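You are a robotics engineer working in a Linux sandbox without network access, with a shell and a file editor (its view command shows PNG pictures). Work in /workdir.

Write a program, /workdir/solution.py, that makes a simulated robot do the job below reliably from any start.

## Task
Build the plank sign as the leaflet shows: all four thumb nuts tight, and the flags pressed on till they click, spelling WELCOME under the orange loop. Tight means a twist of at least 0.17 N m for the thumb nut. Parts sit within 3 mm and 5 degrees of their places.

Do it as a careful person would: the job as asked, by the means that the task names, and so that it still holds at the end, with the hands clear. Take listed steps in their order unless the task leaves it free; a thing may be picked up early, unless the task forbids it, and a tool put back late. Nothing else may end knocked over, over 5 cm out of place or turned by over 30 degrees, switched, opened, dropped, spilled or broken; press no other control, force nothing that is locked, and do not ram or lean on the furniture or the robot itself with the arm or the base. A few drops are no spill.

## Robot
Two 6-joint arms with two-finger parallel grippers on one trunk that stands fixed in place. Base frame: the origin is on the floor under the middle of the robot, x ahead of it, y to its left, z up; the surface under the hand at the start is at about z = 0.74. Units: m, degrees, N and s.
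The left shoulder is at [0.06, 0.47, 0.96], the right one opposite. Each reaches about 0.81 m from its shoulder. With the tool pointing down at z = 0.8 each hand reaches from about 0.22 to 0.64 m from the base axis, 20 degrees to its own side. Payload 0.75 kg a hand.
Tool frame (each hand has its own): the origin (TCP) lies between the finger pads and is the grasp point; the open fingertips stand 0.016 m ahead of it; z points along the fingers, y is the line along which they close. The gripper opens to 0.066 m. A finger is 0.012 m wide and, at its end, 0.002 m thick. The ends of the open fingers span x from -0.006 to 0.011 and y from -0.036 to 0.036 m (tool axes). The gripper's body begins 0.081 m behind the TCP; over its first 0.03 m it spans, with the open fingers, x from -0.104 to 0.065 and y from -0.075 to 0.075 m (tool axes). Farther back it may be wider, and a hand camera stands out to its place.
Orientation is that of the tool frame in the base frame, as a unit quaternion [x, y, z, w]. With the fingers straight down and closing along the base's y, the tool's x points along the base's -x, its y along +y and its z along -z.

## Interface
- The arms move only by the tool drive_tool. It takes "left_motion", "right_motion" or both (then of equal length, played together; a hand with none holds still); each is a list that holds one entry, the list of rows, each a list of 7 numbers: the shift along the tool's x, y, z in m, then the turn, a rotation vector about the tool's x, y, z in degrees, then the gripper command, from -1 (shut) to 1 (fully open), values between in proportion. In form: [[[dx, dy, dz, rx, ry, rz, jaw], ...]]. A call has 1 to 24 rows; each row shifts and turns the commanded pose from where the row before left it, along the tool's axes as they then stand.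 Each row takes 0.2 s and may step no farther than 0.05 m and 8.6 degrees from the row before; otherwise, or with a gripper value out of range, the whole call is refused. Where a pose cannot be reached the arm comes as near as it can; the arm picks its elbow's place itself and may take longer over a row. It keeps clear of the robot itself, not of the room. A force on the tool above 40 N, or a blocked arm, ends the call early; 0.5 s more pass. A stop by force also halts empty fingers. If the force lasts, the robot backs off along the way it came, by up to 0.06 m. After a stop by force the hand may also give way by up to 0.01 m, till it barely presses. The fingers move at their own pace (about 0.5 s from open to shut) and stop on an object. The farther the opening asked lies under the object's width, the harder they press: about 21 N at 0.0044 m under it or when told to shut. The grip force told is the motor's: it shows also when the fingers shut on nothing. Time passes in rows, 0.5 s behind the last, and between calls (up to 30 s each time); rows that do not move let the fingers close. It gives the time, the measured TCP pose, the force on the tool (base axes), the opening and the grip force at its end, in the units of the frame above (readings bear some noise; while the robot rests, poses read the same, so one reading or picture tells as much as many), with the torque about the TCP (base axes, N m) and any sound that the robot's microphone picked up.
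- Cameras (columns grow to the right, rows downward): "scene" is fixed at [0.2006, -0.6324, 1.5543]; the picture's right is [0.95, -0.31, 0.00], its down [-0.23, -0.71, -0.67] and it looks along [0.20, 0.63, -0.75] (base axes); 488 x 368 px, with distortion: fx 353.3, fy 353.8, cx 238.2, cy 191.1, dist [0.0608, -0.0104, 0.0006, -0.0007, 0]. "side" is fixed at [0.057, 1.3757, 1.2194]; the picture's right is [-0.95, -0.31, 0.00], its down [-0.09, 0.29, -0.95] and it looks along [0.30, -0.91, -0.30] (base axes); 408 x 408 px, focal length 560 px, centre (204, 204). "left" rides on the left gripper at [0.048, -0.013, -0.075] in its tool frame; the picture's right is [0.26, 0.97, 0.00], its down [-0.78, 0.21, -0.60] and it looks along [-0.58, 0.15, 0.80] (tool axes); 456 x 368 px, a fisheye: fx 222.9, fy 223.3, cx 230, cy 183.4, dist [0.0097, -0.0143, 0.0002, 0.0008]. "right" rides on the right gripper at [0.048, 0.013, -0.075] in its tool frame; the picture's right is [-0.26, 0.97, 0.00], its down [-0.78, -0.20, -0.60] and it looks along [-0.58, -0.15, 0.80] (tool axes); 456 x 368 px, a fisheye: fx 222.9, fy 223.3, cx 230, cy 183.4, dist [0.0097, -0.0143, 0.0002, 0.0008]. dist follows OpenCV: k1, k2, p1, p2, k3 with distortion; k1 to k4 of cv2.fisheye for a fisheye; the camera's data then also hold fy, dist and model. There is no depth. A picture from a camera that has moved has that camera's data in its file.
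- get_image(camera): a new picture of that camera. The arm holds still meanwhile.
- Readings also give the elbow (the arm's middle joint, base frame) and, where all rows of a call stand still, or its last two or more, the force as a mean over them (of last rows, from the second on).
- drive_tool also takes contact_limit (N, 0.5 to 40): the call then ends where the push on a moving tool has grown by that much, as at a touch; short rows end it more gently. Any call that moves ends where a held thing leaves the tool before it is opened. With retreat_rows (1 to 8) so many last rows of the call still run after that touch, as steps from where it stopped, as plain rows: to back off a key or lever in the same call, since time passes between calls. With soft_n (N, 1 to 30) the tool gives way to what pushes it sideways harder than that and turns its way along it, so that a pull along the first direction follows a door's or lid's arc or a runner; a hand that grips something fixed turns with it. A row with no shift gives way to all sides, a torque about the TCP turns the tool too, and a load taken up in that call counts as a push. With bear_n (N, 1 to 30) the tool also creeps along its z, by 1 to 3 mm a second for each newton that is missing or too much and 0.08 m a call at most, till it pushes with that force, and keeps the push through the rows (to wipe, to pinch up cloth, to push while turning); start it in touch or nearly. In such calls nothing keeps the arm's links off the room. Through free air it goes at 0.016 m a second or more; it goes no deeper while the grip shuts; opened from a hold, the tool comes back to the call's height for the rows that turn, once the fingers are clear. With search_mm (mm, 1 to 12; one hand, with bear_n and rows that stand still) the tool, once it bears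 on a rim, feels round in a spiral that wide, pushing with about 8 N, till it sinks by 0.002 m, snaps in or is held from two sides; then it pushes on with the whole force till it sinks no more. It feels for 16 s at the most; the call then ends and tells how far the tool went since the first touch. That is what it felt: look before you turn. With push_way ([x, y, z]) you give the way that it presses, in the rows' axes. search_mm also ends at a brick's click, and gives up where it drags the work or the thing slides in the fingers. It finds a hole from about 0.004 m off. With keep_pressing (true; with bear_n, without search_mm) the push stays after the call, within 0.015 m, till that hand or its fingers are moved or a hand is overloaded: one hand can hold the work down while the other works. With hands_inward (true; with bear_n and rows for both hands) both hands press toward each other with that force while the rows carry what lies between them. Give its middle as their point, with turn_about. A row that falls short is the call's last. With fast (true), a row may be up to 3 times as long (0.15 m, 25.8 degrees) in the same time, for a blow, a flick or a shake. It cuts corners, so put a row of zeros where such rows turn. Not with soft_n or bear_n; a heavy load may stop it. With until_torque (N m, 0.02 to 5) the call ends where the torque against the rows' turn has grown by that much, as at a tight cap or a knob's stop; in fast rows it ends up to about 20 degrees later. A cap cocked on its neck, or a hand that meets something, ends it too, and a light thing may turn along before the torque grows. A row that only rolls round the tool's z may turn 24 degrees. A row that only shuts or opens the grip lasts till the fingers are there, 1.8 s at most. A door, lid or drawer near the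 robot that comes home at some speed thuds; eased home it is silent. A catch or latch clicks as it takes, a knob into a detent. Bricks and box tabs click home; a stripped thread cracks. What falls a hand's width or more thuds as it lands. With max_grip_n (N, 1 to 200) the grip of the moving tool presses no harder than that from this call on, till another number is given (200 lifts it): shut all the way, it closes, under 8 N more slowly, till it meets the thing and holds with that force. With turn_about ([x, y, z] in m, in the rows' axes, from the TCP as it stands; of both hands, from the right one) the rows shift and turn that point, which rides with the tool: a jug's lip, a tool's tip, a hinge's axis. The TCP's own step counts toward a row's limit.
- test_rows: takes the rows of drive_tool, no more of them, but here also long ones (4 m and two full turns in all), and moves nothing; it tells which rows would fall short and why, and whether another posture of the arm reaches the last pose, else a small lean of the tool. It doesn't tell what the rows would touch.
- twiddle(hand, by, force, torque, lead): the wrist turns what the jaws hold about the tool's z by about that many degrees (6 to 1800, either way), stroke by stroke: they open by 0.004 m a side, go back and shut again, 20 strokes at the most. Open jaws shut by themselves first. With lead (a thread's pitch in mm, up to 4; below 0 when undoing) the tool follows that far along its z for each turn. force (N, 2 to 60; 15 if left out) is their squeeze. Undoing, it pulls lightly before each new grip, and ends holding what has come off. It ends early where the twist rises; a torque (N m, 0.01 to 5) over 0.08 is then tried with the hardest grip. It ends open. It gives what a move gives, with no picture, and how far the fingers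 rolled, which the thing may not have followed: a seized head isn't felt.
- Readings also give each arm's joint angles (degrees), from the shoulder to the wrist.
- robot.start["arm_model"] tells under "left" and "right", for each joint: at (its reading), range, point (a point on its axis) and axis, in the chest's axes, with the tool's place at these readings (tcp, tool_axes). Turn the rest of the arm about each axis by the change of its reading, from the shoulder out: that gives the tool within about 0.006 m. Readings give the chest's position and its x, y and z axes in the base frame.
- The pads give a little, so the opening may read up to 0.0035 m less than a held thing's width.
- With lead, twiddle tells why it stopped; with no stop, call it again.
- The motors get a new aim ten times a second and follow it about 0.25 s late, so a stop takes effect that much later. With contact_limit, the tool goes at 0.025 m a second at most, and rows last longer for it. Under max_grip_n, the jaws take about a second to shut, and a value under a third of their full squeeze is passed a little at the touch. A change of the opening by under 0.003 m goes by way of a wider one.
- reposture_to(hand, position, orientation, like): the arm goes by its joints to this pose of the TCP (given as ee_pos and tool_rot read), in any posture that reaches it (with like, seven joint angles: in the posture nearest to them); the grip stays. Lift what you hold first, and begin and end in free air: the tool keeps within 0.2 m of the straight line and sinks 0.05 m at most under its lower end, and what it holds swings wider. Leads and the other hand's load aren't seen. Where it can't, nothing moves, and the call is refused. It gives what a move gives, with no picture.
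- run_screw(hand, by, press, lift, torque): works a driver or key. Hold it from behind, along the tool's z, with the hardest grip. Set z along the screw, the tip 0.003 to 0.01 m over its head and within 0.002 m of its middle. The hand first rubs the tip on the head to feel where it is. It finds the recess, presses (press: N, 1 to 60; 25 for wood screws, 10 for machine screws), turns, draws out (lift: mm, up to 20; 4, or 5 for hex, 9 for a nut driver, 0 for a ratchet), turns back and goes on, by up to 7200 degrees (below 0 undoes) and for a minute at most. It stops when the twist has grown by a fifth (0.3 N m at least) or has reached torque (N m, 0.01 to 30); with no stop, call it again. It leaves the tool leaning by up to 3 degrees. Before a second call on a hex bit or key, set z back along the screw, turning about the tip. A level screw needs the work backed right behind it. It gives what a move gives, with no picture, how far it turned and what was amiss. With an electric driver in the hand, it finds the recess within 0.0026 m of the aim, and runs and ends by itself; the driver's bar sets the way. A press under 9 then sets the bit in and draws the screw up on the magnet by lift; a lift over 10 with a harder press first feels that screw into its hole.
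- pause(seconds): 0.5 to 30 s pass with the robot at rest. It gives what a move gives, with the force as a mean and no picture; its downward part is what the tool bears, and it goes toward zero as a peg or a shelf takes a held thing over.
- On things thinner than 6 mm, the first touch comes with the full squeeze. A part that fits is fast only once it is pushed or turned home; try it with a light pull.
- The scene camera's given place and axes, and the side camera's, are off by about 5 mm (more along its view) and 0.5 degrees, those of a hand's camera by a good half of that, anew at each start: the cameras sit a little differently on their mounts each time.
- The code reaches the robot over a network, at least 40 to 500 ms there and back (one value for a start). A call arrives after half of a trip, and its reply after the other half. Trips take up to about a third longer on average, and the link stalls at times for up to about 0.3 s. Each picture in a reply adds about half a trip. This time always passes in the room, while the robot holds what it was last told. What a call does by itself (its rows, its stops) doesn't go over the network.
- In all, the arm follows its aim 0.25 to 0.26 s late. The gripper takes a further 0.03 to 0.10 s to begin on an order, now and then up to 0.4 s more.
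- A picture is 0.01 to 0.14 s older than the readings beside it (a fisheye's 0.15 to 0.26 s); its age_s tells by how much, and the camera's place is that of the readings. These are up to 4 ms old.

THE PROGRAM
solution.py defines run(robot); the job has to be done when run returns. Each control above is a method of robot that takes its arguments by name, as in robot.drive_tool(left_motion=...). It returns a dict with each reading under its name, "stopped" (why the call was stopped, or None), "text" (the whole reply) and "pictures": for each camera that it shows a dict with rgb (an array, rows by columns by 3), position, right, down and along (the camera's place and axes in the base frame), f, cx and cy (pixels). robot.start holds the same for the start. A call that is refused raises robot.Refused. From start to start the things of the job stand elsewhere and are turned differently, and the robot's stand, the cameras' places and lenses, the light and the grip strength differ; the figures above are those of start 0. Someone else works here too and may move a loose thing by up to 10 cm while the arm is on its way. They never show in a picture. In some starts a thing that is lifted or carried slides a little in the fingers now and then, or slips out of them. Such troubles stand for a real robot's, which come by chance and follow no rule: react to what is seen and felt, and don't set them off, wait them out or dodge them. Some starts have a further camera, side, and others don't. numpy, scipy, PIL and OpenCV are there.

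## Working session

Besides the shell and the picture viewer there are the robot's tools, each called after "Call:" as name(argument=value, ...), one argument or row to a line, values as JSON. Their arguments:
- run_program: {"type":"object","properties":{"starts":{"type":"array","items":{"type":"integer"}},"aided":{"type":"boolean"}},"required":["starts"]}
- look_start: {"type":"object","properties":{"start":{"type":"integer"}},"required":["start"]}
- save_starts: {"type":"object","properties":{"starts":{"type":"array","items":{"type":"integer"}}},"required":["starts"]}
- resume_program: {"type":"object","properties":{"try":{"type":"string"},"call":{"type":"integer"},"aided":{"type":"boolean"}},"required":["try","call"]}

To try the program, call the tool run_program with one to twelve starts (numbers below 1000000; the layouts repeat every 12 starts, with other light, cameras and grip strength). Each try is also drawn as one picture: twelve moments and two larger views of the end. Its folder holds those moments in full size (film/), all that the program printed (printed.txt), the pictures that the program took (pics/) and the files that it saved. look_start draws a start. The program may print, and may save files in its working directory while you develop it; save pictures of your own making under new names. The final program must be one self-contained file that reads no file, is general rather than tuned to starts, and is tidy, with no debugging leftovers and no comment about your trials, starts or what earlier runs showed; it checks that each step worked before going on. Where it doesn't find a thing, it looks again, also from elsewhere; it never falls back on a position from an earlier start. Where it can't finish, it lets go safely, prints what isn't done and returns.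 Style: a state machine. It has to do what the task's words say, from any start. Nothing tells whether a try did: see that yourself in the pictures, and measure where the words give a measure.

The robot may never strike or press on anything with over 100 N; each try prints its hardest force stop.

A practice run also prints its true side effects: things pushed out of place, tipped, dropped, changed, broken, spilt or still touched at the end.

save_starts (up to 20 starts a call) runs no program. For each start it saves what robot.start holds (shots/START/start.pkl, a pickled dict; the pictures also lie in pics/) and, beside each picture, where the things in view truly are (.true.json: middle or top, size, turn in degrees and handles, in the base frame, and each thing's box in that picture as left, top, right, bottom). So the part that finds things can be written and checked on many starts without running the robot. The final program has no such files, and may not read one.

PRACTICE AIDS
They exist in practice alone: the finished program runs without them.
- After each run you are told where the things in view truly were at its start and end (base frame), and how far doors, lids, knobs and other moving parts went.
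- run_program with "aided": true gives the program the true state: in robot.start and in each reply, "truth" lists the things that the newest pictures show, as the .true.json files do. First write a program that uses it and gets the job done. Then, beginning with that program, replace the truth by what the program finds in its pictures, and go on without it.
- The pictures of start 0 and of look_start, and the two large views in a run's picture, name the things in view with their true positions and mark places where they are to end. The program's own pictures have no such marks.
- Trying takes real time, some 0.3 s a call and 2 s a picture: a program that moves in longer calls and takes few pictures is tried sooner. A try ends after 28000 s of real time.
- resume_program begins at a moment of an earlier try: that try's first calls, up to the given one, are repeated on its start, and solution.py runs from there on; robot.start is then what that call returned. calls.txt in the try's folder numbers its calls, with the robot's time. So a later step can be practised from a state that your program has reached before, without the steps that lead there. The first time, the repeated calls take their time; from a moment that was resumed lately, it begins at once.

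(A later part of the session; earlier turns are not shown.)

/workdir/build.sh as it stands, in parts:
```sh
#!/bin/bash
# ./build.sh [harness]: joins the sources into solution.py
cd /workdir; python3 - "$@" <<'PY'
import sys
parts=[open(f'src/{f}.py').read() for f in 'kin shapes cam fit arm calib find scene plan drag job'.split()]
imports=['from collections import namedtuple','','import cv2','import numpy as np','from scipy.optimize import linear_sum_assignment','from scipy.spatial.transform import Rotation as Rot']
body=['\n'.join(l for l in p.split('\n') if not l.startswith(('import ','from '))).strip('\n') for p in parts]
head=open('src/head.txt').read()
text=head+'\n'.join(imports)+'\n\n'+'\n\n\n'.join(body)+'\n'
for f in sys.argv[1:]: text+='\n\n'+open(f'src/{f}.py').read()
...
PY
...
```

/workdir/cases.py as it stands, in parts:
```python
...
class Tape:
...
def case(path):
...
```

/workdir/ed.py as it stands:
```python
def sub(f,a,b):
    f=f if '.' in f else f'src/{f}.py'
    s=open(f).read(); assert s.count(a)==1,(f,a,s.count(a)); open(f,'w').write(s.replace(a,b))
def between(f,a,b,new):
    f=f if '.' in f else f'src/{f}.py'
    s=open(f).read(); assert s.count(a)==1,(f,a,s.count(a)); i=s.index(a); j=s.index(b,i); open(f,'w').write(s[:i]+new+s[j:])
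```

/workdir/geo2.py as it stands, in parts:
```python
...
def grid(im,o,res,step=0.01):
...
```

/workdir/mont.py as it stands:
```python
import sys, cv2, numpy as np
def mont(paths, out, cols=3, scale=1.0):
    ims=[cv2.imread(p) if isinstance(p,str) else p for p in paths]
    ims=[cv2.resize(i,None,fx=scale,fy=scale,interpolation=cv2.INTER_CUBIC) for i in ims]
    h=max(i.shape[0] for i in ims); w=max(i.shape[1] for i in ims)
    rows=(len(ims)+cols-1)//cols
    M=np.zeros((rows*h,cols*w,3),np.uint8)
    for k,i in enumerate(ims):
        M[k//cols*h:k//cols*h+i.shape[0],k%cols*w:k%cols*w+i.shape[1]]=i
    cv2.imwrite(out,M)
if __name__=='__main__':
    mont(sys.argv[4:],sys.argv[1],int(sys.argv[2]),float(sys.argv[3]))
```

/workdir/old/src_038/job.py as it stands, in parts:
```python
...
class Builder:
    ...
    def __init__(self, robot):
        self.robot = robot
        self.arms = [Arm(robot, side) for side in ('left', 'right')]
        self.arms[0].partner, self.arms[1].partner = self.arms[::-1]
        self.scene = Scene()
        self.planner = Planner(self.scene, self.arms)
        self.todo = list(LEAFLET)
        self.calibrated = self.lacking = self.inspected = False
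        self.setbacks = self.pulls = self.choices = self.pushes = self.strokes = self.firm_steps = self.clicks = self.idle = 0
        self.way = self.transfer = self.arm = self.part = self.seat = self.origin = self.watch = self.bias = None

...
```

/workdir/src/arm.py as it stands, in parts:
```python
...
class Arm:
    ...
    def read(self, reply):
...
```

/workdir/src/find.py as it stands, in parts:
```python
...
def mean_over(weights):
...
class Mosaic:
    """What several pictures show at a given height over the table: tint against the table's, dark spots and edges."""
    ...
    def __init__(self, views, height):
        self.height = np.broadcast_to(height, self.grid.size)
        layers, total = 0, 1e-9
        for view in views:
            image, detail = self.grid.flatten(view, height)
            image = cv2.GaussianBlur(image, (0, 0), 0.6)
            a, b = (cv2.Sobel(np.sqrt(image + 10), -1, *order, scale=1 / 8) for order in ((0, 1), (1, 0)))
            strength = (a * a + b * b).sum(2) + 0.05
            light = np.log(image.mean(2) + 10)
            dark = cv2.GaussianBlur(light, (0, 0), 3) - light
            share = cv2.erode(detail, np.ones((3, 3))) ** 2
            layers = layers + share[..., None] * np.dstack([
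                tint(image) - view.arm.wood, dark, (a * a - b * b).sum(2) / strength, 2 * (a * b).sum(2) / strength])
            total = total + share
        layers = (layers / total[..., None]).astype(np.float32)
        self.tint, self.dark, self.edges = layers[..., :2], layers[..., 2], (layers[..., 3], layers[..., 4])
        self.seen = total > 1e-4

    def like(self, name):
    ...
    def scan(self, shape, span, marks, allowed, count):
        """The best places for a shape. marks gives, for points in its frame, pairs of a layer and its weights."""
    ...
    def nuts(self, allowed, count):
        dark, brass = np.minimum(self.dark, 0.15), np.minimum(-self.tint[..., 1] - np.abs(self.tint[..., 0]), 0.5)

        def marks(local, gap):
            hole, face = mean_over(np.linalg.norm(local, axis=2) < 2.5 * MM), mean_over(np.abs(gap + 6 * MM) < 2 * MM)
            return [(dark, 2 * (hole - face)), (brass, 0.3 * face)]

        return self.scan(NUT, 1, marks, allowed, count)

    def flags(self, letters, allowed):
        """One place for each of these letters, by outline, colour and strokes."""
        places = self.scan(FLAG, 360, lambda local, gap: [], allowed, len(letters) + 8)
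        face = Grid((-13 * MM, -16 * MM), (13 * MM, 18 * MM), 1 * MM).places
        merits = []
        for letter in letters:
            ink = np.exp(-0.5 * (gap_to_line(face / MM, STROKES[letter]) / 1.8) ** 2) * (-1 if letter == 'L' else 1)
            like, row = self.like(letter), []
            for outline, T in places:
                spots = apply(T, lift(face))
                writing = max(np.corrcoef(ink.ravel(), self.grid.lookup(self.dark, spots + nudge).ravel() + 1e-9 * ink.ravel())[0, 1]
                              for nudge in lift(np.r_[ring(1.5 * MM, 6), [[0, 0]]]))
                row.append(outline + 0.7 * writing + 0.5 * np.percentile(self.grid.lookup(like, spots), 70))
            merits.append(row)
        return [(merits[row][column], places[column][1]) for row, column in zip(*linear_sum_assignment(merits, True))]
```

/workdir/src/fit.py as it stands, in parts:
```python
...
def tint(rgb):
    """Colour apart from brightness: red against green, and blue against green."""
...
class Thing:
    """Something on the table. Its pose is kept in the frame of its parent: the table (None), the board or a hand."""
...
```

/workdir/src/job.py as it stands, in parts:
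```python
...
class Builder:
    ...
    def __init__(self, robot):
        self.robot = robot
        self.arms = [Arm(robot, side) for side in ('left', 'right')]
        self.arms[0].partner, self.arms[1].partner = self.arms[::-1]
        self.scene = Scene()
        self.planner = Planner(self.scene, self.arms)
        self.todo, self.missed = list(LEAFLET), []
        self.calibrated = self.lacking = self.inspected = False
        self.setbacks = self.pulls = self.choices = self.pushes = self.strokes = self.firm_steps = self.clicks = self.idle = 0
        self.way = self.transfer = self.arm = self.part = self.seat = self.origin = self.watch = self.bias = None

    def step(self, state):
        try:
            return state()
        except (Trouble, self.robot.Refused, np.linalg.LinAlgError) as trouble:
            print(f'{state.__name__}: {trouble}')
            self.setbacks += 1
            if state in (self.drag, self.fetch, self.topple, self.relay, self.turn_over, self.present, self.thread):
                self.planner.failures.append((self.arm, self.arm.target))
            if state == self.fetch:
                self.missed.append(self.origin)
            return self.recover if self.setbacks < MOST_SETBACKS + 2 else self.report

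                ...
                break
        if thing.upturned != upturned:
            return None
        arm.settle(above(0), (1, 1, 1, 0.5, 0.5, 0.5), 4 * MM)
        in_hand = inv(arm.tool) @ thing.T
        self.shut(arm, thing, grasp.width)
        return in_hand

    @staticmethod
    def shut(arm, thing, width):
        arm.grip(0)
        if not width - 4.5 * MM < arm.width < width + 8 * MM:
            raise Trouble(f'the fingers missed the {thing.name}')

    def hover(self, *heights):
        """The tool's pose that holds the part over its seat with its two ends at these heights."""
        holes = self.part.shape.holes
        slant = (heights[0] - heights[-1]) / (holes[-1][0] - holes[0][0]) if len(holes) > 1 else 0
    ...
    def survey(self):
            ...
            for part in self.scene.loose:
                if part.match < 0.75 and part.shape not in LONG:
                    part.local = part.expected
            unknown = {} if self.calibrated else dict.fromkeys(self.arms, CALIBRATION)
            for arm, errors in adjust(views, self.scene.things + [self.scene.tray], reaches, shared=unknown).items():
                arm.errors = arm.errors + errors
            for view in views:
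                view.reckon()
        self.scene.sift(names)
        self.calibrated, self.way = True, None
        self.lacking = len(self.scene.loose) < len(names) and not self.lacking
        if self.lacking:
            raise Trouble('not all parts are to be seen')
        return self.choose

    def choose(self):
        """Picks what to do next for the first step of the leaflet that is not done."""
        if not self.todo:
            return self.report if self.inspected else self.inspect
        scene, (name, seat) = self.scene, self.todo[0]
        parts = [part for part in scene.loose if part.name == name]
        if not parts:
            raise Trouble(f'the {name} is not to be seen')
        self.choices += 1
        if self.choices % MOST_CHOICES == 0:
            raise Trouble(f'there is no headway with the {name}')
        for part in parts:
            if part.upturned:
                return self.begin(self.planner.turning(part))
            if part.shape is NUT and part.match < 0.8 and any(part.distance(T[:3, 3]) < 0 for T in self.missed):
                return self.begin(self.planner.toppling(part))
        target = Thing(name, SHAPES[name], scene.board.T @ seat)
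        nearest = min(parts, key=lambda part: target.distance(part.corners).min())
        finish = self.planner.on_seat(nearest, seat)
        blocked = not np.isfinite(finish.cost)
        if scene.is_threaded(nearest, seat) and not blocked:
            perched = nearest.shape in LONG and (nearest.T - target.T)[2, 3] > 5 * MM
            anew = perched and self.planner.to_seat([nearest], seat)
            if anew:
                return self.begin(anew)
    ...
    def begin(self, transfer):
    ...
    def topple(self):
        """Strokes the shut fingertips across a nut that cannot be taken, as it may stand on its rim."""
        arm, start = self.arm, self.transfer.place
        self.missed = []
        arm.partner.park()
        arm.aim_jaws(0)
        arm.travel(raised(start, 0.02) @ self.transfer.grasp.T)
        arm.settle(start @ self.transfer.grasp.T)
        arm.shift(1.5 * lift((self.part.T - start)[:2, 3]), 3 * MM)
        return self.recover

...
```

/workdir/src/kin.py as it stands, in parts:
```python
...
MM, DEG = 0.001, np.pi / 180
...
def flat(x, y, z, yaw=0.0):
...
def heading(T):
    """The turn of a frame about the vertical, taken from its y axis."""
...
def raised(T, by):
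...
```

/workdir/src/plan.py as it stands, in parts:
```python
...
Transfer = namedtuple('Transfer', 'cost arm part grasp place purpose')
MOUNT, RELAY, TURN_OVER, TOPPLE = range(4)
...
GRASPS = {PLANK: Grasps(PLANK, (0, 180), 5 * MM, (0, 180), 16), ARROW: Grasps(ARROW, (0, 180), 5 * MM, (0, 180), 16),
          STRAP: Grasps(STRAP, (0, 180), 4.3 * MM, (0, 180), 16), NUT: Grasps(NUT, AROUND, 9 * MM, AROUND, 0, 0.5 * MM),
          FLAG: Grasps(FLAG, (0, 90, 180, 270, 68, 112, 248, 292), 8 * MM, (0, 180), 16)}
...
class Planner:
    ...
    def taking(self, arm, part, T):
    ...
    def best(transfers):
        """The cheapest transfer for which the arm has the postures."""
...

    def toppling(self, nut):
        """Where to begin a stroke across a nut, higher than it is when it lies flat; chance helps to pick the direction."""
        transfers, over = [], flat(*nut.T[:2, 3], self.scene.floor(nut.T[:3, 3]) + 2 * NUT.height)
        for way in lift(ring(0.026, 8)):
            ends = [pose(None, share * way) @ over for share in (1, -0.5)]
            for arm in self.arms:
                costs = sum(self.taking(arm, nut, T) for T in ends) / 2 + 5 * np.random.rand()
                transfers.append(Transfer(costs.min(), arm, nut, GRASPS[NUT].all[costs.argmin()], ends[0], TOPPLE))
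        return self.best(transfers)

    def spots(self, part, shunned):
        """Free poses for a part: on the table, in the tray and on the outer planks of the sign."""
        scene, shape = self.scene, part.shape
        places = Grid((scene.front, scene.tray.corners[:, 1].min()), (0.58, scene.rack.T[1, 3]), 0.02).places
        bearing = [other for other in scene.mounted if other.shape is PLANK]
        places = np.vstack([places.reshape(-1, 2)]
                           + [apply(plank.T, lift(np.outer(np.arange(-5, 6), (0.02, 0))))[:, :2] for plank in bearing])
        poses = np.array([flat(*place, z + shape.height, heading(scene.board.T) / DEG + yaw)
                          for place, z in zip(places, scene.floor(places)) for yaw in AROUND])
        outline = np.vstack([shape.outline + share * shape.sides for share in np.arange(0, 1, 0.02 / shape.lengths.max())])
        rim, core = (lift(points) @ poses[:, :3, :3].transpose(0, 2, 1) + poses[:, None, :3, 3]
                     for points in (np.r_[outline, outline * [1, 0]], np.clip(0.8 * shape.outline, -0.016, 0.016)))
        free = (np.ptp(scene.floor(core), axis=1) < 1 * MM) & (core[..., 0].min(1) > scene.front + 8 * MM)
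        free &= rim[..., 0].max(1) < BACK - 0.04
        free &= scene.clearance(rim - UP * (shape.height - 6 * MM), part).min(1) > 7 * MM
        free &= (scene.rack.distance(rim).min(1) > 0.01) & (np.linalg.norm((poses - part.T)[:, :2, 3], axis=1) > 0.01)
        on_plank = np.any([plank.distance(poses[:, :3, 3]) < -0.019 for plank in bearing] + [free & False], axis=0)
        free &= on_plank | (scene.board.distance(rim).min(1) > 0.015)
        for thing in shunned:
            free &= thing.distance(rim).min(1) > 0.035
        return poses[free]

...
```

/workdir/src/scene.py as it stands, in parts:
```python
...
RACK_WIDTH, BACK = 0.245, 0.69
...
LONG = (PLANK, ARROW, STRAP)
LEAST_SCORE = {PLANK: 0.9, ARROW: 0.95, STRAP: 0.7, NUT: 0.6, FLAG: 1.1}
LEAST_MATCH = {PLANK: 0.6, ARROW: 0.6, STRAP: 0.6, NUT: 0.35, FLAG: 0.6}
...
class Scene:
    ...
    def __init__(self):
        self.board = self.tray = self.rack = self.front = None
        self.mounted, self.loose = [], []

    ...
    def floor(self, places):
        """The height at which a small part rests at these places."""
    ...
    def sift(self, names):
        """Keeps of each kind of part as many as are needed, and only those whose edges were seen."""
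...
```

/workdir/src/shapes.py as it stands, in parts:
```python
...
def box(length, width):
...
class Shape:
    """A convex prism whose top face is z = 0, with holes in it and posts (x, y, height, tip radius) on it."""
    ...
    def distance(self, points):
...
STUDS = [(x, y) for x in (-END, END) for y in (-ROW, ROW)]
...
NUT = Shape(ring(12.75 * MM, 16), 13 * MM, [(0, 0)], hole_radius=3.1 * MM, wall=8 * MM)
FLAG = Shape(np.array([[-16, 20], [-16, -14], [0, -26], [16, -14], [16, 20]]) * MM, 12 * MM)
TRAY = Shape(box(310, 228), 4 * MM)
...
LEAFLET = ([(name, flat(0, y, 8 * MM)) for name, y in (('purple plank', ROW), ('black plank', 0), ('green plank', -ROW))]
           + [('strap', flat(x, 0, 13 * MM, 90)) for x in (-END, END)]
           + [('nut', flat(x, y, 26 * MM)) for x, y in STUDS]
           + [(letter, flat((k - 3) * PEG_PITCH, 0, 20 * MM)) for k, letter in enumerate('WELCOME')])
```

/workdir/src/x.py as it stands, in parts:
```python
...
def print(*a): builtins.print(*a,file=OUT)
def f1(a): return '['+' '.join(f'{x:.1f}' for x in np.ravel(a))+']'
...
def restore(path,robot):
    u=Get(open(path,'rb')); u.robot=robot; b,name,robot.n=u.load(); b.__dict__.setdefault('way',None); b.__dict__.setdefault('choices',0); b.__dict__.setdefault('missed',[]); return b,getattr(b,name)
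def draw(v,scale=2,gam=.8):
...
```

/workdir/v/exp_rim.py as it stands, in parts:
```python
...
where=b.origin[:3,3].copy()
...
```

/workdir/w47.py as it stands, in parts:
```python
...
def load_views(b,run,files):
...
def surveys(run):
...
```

View /tmp/mos.png

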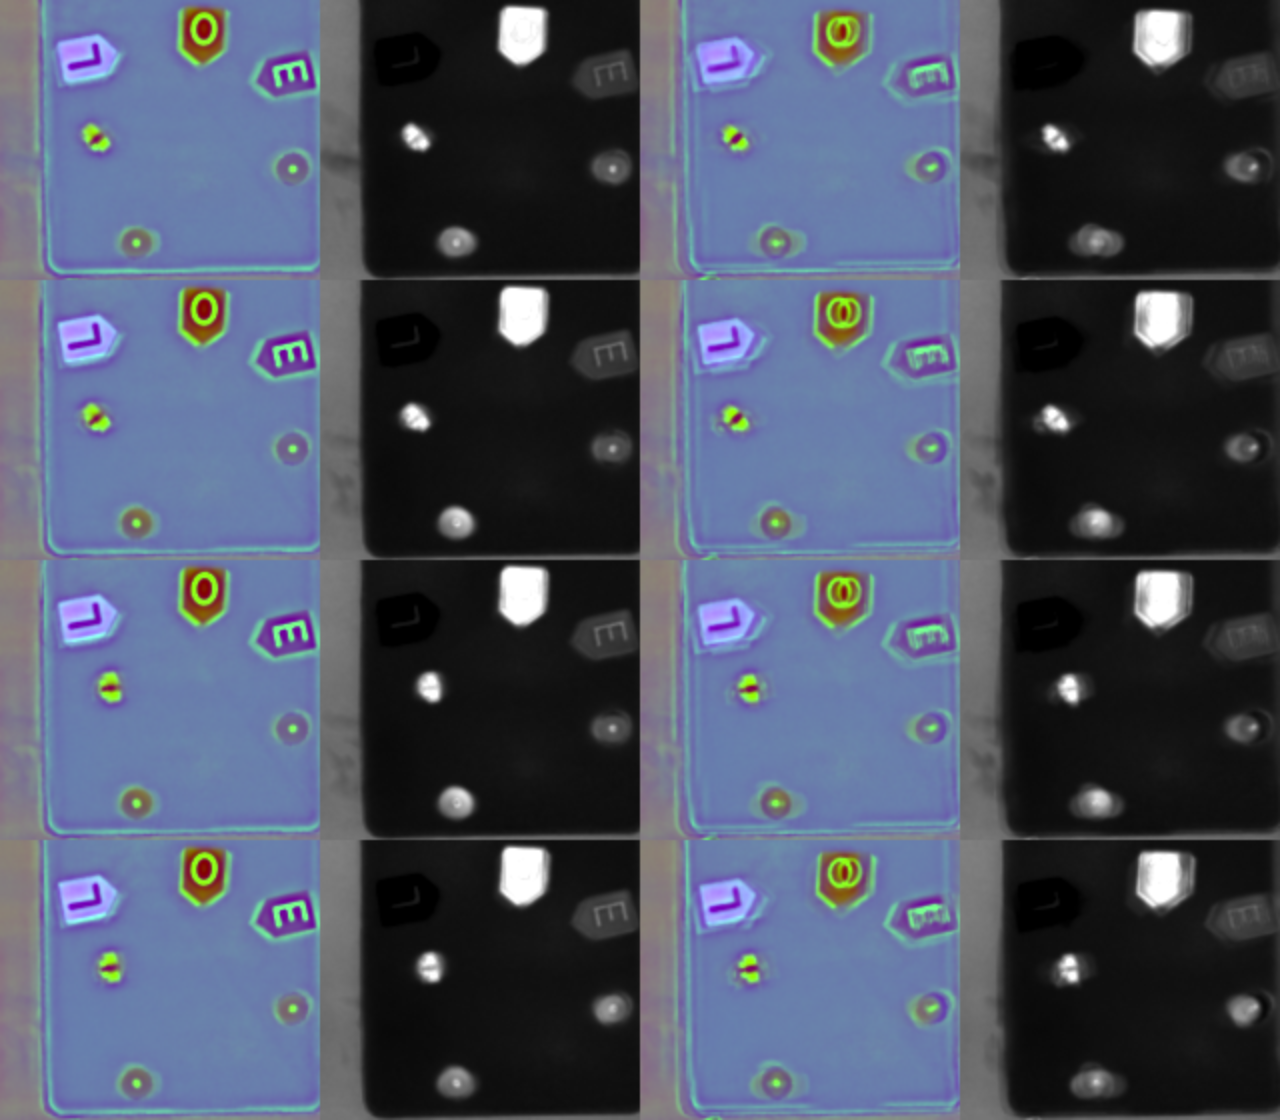

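```bash
cd /workdir; python3 - <<'E'
from ed import *
sub('shapes','''FLAG = Shape(''','''NUT_ON_RIM = Shape(box(23, 11), 25.5 * MM)
FLAG = Shape(''')
sub('find','''        self.seen = total > 1e-4
''','''        self.brass = -self.tint[..., 1] - np.abs(self.tint[..., 0])
        self.seen = total > 1e-4
''')
sub('find','''np.minimum(-self.tint[..., 1] - np.abs(self.tint[..., 0]), 0.5)''','''np.minimum(self.brass, 0.5)''')
sub('find','''    def flags(self, letters''','''    def nut_on_rim(self, allowed):
        brass = np.clip(self.brass, 0, 0.7)

        def marks(local, gap):
            return [(brass, mean_over(gap < 0) - mean_over((gap > 2 * MM) & (gap < 9 * MM)))]

        return self.scan(NUT_ON_RIM, 180, marks, allowed, 1)[0]

    def flags(self, letters''')
E
cat > w48.py <<'E'
exec(open('w47.py').read().split("if __name__")[0])
b=case('runs/047_start89/k0334.pkl')[0]
for s in surveys('047_start89'):
    views=load_views(b,'',s); P=Mosaic.grid.places
    for h in (12,16):
        m=Mosaic(views,b.scene.floor(P)+h*MM)
        ok=np.all([m.seen,P[...,0]<BACK+.03]+[t.distance(P)>3*MM for t in b.scene.loose if t.match>.6 and t is not b.part],0)
        out=[]
        for k in range(4):
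            sc,T=m.nut_on_rim(ok); ok&=np.linalg.norm(P-T[:2,3],axis=2)>.025; out.append(f'{sc:.2f} {f1(T[:2,3]/MM)} {heading(T)/DEG:.0f}')
        print(h,' | '.join(out))
E
cat dev.py | head; time python3 w48.py; ls -d runs/*start75; cat runs/038_start75/printed.txt | head -40
```

```text
import pickle,sys,glob,time,os
for f in os.environ.get('SRC','kin shapes cam fit arm calib find scene plan drag job').split():
    if os.path.exists(f'/workdir/src/{f}.py'): exec(compile(open(f'/workdir/src/{f}.py').read(),f'src/{f}.py','exec'))
from mont import mont
np.set_printoptions(precision=2,suppress=True,linewidth=200)
SC=np.array([MM]*3+[DEG]*3)
def draw(v,scale=2,gam=.8):
    im=np.ascontiguousarray(((v.rgb.clip(0,255)[:,:,::-1]/255)**gam*255*(0.55+0.45*v.clear[...,None])).astype(np.uint8)); im=cv2.resize(im,None,fx=scale,fy=scale,interpolation=cv2.INTER_CUBIC)
    for g in getattr(v,'groups',[]):
        u=v.project(apply(inv(v.T)@g.thing.seen_in(v),g.P))
12 0.59 [401.2 -186.4] 48 | 0.54 [239.6 -440.8] 88 | 0.47 [588.4 293.6] 104 | 0.47 [713.2 477.6] 88
16 0.57 [401.2 -186.4] 48 | 0.52 [241.2 -439.2] 88 | 0.50 [706.8 106.4] 176 | 0.48 [708.4 477.6] 88
12 0.61 [401.2 -186.4] 48 | 0.50 [586.8 293.6] 104 | 0.47 [713.2 104.8] 176 | 0.46 [695.6 400.8] 104
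16 0.61 [401.2 -186.4] 48 | 0.51 [706.8 108.0] 176 | 0.49 [710.0 477.6] 88 | 0.47 [682.8 485.6] 72
12 0.56 [409.2 -199.2] 16 | 0.50 [586.8 293.6] 104 | 0.46 [714.8 479.2] 88 | 0.46 [713.2 104.8] 176
16 0.55 [407.6 -197.6] 8 | 0.52 [708.4 106.4] 176 | 0.48 [710.0 477.6] 88 | 0.46 [583.6 292.0] 104
12 0.51 [713.2 106.4] 176 | 0.50 [409.2 -197.6] 8 | 0.45 [695.6 400.8] 104 | 0.44 [719.6 -380.0] 176
16 0.56 [706.8 108.0] -0 | 0.51 [407.6 -197.6] 8 | 0.48 [708.4 -10.4] 8 | 0.46 [716.4 -380.0] 176
runs/038_start75
runs/040_start75
runs/041_start75
runs/042_start75
fetch: the nut is not where it was
done: purple plank
done: black plank
done: green plank
done: strap
done: strap
done: nut
run_down: the fingers missed the nut
fetch: the nut is not where it was
survey: not all parts are to be seen
fetch: the nut is not where it was
fetch: the nut is not where it was
fetch: the nut is not where it was
thread: stopped in row 22 (left hand): the force on the tool passed its limit at 41 N (the readings are from after the stop); the commanded pose is now the measured one
survey: not all parts are to be seen
tighten: stopped in row 3 (left hand): the held thing left the tool; the commanded pose is now the measured one
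tighten: stopped in row 3 (left hand): the held thing left the tool; the commanded pose is now the measured one
tighten: stopped in row 3 (left hand): the held thing left the tool; the commanded pose is now the measured one
tighten: stopped in row 3 (left hand): the held thing left the tool; the commanded pose is now the measured one
tighten: stopped in row 3 (left hand): the held thing left the tool; the commanded pose is now the measured one
tighten: stopped in row 3 (left hand): the held thing left the tool; the commanded pose is now the measured one
tighten: stopped in row 3 (left hand): the held thing left the tool; the commanded pose is now the measured one
tighten: stopped in row 3 (left hand): the held thing left the tool; the commanded pose is now the measured one
tighten: stopped in row 3 (left hand): the held thing left the tool; the commanded pose is now the measured one
tighten: stopped in row 3 (left hand): the held thing left the tool; the commanded pose is now the measured one
tighten: stopped in row 3 (left hand): the held thing left the tool; the commanded pose is now the measured one
not done: nut, nut, nut, W, E, L, C, O, M, E
real	0m55.090s
user	0m54.646s
sys	0m1.443s
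```

```bash
cd /workdir; python3 - <<'E'
from ed import *
sub('find','''[(brass, mean_over(gap < 0) - mean_over((gap > 2 * MM) & (gap < 9 * MM)))]''','''[(brass, 4 * mean_over(gap < 0) - 6 * mean_over((gap > 3 * MM) & (gap < 10 * MM)))]''')
E
ls runs/041_start75 runs/042_start75 | grep -E '^c' | head -20
cat > w48.py <<'E'
exec(open('w47.py').read().split("if __name__")[0])
def test(b,run,skip=0):
  for s in surveys(run)[skip:]:
    views=load_views(b,'',s); P=Mosaic.grid.places
    m=Mosaic(views,b.scene.floor(P)+12*MM)
    ok=np.all([m.seen,P[...,0]<BACK+.03]+[t.distance(P)>3*MM for t in b.scene.loose+[t for t in b.scene.mounted if t.shape not in LONG] if t.match>.6 and t is not b.part],0)
    out=[]
    for k in range(5):
        sc,T=m.nut_on_rim(ok); ok&=np.linalg.norm(P-T[:2,3],axis=2)>.025; out.append(f'{sc:.2f} {f1(T[:2,3]/MM)} {heading(T)/DEG:.0f}')
    print(' | '.join(out))
  cv2.imwrite('/tmp/mos.png',np.vstack([np.dstack([128+m.tint[...,1]*150,128+m.dark*400,128+m.tint[...,0]*150])[::-1,::-1],np.dstack([128+m.brass*180]*3)[::-1,::-1]]).clip(0,255).astype(np.uint8))
test(case('runs/047_start89/k0334.pkl')[0],'047_start89')
E
time python3 w48.py
```

```text
calls.txt
calls.txt
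1.54 [401.2 -186.4] 48 | 1.03 [714.8 104.8] 168 | 0.84 [714.8 -7.2] 8 | 0.72 [401.2 -72.8] 176 | 0.58 [719.6 188.0] 168
1.68 [401.2 -186.4] 48 | 1.05 [716.4 104.8] 168 | 0.78 [714.8 -5.6] 24 | 0.75 [407.6 -74.4] 176 | 0.56 [586.8 293.6] 104
1.69 [409.2 -197.6] 8 | 1.03 [714.8 104.8] 168 | 0.79 [714.8 -5.6] 24 | 0.70 [407.6 -74.4] 176 | 0.57 [586.8 293.6] 104
1.47 [409.2 -197.6] 8 | 1.09 [714.8 104.8] 176 | 0.77 [716.4 -5.6] 24 | 0.69 [406.0 -71.2] 176 | 0.65 [719.6 189.6] 168
real	0m33.777s
user	0m33.266s
sys	0m1.055s
```

View /tmp/mos.png

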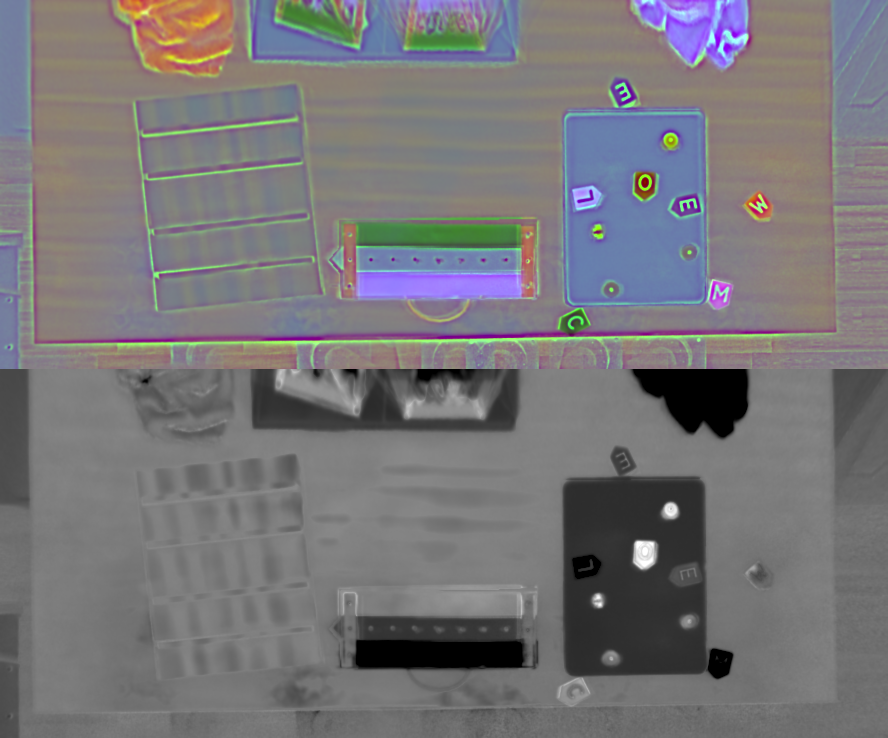

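```bash
cd /workdir; python3 - <<'E'
from ed import *
sub('scene','''self.board = self.tray = self.rack = self.front = None''','''self.board = self.tray = self.rack = self.front = self.on_rim = None''')
sub('scene','''    @staticmethod
    def rack_under''','''    def find_on_rim(self, views):
        """A nut that has fallen onto its rim shows as a brass patch where no small part was seen well."""
        places, self.on_rim = Mosaic.grid.places, None
        known = [part for part in self.things if part.shape in (NUT, FLAG) and (part.mounted or part.match > 0.6)]
        if sum(part.shape is NUT for part in known) < len(STUDS):
            known += [Thing('nut', NUT, flat(x, y, 0), self.board) for x, y in STUDS]
            relief = Mosaic(views, self.floor(places) + NUT.radius)
            free = [relief.seen, places[..., 0] < BACK] + [part.distance(places) > 3 * MM for part in known]
            score, T = relief.nut_on_rim(np.all(free, 0))
            if score > LEAST_SCORE[NUT_ON_RIM]:
                self.on_rim = Thing('nut', NUT, raised(T, 16 * MM))

    @staticmethod
    def rack_under''')
sub('scene','NUT: 0.6, FLAG: 1.1}','NUT: 0.6, NUT_ON_RIM: 1.0, FLAG: 1.1}')
between('plan','    def toppling','    def spots','''    def toppling(self, nut):
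        """Where to begin a stroke along the axis of a nut that stands on its rim; chance helps to pick the side."""
        transfers, grasps = [], GRASPS[NUT]
        broadside = np.where(np.abs(grasps.T[:, 1, 1]) > 0.9, 0, np.inf)
        for side in (-0.026, 0.026):
            ends = [nut.T @ flat(0, share * side, 0) for share in (1, -0.5)]
            for arm in self.arms:
                costs = sum(self.taking(arm, nut, T) for T in ends) / 2 + broadside + 5 * np.random.rand()
                transfers.append(Transfer(costs.min(), arm, nut, grasps.all[costs.argmin()], ends[0], TOPPLE))
        return self.best(transfers)

''')
sub('job','''        self.todo, self.missed = list(LEAFLET), []
        self.calibrated = self.lacking = self.inspected = False''','''        self.todo = list(LEAFLET)
        self.calibrated = self.lacking = self.toppled = self.inspected = False''')
sub('job','''            self.setbacks += 1
''','''            self.setbacks, self.toppled = self.setbacks + 1, False
''')
sub('job','''            if state == self.fetch:
                self.missed.append(self.origin)
''','')
sub('job','''        self.scene.sift(names)
''','''        self.scene.sift(names)
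        self.scene.find_on_rim(views)
''')
sub('job','''        parts = [part for part in scene.loose if part.name == name]
''','''        toppling = name == 'nut' and scene.on_rim and not self.toppled and self.planner.toppling(scene.on_rim)
        if toppling:
            return self.begin(toppling)
        parts = [part for part in scene.loose if part.name == name]
''')
sub('job','''            if part.shape is NUT and part.match < 0.8 and any(part.distance(T[:3, 3]) < 0 for T in self.missed):
                return self.begin(self.planner.toppling(part))
''','')
sub('job','''        """Strokes the shut fingertips across a nut that cannot be taken, as it may stand on its rim."""
        arm, start = self.arm, self.transfer.place
        self.missed = []
''','''        """Strokes the shut fingertips across the top of a nut that stands on its rim, so that it falls flat."""
        arm, start, self.toppled = self.arm, self.transfer.place, True
''')
sub('x',"b.__dict__.setdefault('missed',[]);","b.__dict__.setdefault('toppled',False); b.scene.__dict__.setdefault('on_rim',None);")
E
grep -n -A22 '^class Thing' src/fit.py; ./build.sh x
echo '{"setbacks":14,"wall":1000,"left":10,"resume":"/workdir/runs/044_start89/c0271_choose.pkl","exp":{"89":"/workdir/v/exp_rim.py"}}' > v/conf.json
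```

```text
282:class Thing:
283-    """Something on the table. Its pose is kept in the frame of its parent: the table (None), the board or a hand."""
284-
285-    mounted = upturned = False
286-
287-    def __init__(self, name, shape, local, parent=None):
288-        self.name, self.shape, self.parent = name, shape, parent
289-        self.score = self.support = self.match = 0.0
290-        self.lay(local)
291-
292-    def base_in(self, view):
293-        return np.eye(4) if self.parent is None else self.parent.seen_in(view)
294-
295-    def seen_in(self, view):
296-        return self.base_in(view) @ self.local
297-
298-    @property
299-    def T(self):
300-        return self.seen_in(None)
301-
302-    @property
303-    def corners(self):
304-        return apply(self.T, lift(self.shape.outline))
```

Call:
resume_program(
  try="044_start89",
  call=271,
  aided=true,
)

```text
start 89: the program ran to its end; ended at 842 s after 129 calls; force stops 0; side effects: we top is still touched; we nut is still touched; picture: runs/048_start89/film.png
truly, at the start (base frame, m): sign backing board middle [0.481, 0.051, 0.758], turned 43.0 degrees; purple plank middle [0.473, 0.361, 0.76], turned 5.0 degrees; black plank middle [0.475, 0.43, 0.764], turned 5.0 degrees; green plank middle [0.479, 0.293, 0.76], turned 5.0 degrees; end strap middle [0.386, 0.483, 0.758], turned -85.0 degrees; end strap middle [0.545, 0.499, 0.758], turned -85.0 degrees; thumb nut middle [0.375, -0.347, 0.75], turned -66.0 degrees; thumb nut middle [0.556, -0.319, 0.75], turned -139.0 degrees; thumb nut middle [0.317, -0.22, 0.75], turned -58.0 degrees; thumb nut middle [0.397, -0.184, 0.75], turned 9.0 degrees; orange letter flag middle [0.446, -0.464, 0.746], turned -48.0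 degrees; cream letter flag middle [0.45, -0.341, 0.75], turned -168.0 degrees; purple letter flag middle [0.468, -0.185, 0.75], turned 10.0 degrees; green letter flag middle [0.264, -0.157, 0.746], turned -154.0 degrees; yellow letter flag middle [0.483, -0.277, 0.75], turned -93.0 degrees; pink letter flag middle [0.304, -0.395, 0.746], turned -104.0 degrees
truly, at the end (base frame, m): sign backing board middle [0.348, 0.056, 0.758], turned 89.0 degrees; purple plank middle [0.327, 0.055, 0.758], turned 89.0 degrees; black plank middle [0.369, 0.065, 0.762], turned 89.0 degrees; green plank middle [0.411, 0.056, 0.758], turned 89.0 degrees; end strap middle [0.369, 0.199, 0.764], turned -91.0 degrees; end strap middle [0.367, -0.088, 0.764], turned 90.0 degrees; thumb nut middle [0.375, -0.347, 0.75], turned -66.0 degrees; thumb nut middle [0.556, -0.319, 0.75], turned -139.0 degrees; thumb nut middle [0.317, -0.22, 0.75], turned -58.0 degrees; thumb nut middle [0.407, -0.089, 0.807], turned -69.0 degrees; orange letter flag middle [0.446, -0.464, 0.746], turned -48.0 degrees; cream letter flag middle [0.45, -0.341, 0.75], turned -168.0 degrees; purple letter flag middle [0.468, -0.185, 0.75], turned 10.0 degrees; green letter flag middle [0.264, -0.157, 0.746], turned -154.0 degrees; yellow letter flag middle [0.483, -0.277, 0.75], turned -94.0 degrees; pink letter flag middle [0.304, -0.395, 0.746], turned -104.0 degrees
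setbacks 1 todo 11
```

```bash
cd /workdir; cut -c1-250 runs/048_start89/out.txt
```

```text
271 t=0 FETCH nut right tilt 31 open 18 cost 0.1 from [395.4 -180.7 757.1] to [395.4 -180.7 757.1] relay turn
  275 look nut m0.96/24 mv[0.1 0.9 -1.9 0.0] err[-1.5 4.2 -1.3 0.0] F[1.8 2.4 3.7]
  277 look nut m1.00/24 mv[0.2 0.2 -0.2 0.0] err[-1.3 4.5 -1.5 0.0] F[-5.4 -7.2 3.0]
      shut 23.5 of 25.5 F[-3.0 -3.0 3.0]
279 t=588 TURN_OVER
   nuts [([0.375, -0.347, 0.75], 0), ([0.556, -0.319, 0.75], 0), ([0.317, -0.22, 0.75], 0), ([0.399, -0.187, 0.756], 90)]
turn_over: left on rim
288 t=607 RECOVER
292 t=616 SURVEY
    bo m0.92 pu m1.00 bl m0.90 gr m0.98 st m0.97 st m0.97 O m0.99 C m0.98 E m0.99 L m1.00 E m0.99 W m0.97 M m0.96 nu m0.95 nu m0.93 nu m0.99 nu m0.41
333 t=678 CHOOSE
333 t=678 TOPPLE
   nuts [([0.375, -0.347, 0.75], 0), ([0.556, -0.319, 0.75], 0), ([0.317, -0.22, 0.75], 0), ([0.387, -0.174, 0.75], 0)]
337 t=718 RECOVER
340 t=723 SURVEY
    bo m0.92 pu m1.00 bl m0.90 gr m0.98 st m0.98 st m0.98 L m1.00 C m0.98 O m0.99 E m1.00 E m0.99 M m0.97 W m0.97 nu m0.95 nu m0.96 nu m0.93 nu m0.99
381 t=786 CHOOSE
   cands [('[375.6 -343.3 757.1]', np.float64(0.95), False), ('[385.7 -171.6 756.9]', np.float64(0.96), False), ('[316.5 -217.9 757.0]', np.float64(0.93), False), ('[555.0 -312.9 757.0]', np.float64(0.99), False)]
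381 t=786 FETCH nut right tilt 0 open 16 cost 0.2 from [385.7 -171.6 756.9] to [406.6 -84.6 779.5] mount
  383 look nut m1.00/21 mv[1.1 1.7 -2.3 0.0] err[-0.3 4.1 -1.9 0.0] F[0.8 1.6 4.9]
  385 look nut m1.00/19 mv[0.2 0.1 0.5 -0.0] err[-0.1 4.2 -1.4 0.0] F[-1.5 -1.5 4.4]
      shut 22.4 of 25.5 F[1.0 0.2 3.7]
   nuts [([0.375, -0.347, 0.75], 0), ([0.556, -0.319, 0.75], 0), ([0.317, -0.22, 0.75], 0), ([0.387, -0.174, 0.751], 0)]
389 t=820 PRESENT
  392 look board m0.74/24 mv[-0.4 0.4 0.4 -0.2] err[-5.0 2.9 -0.0 1.1] F[-6.4 6.5 2.6]
  400 look board m0.75/8 mv[1.2 -1.5 -3.2 0.1] err[-3.8 1.4 -3.2 1.2] F[1.1 1.4 4.3] || nut m0.94/12 err[0.4 1.5 2.3 0.0] trueoff[-0.9 1.0 33.5 0.0] tilt 0
      gaps [-0.6 2.5 35.8] [-0.6 2.5 35.8] hand [0.4 -0.1 -2.3 0.0 -0.0 0.0] w22.4
```

```bash
cd /workdir; ./build.sh; python3 -m pyflakes solution.py 2>&1 | head; grep -nE 'open\(|pickle|truth|json|imwrite|#' solution.py | head; wc solution.py; awk 'length>130' solution.py | wc -l; cp -r src old/src_049; cp solution.py old/solution_049.py; df -h /workdir | tail -1; du -sh runs
```

```text
python3.13: No module named pyflakes
1726:    # Seeing
1758:    # Moving
1880:    # States
  2267  14552 116641 solution.py
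2
/dev/vda        252G   34G   48G  42% /
33G	runs
```

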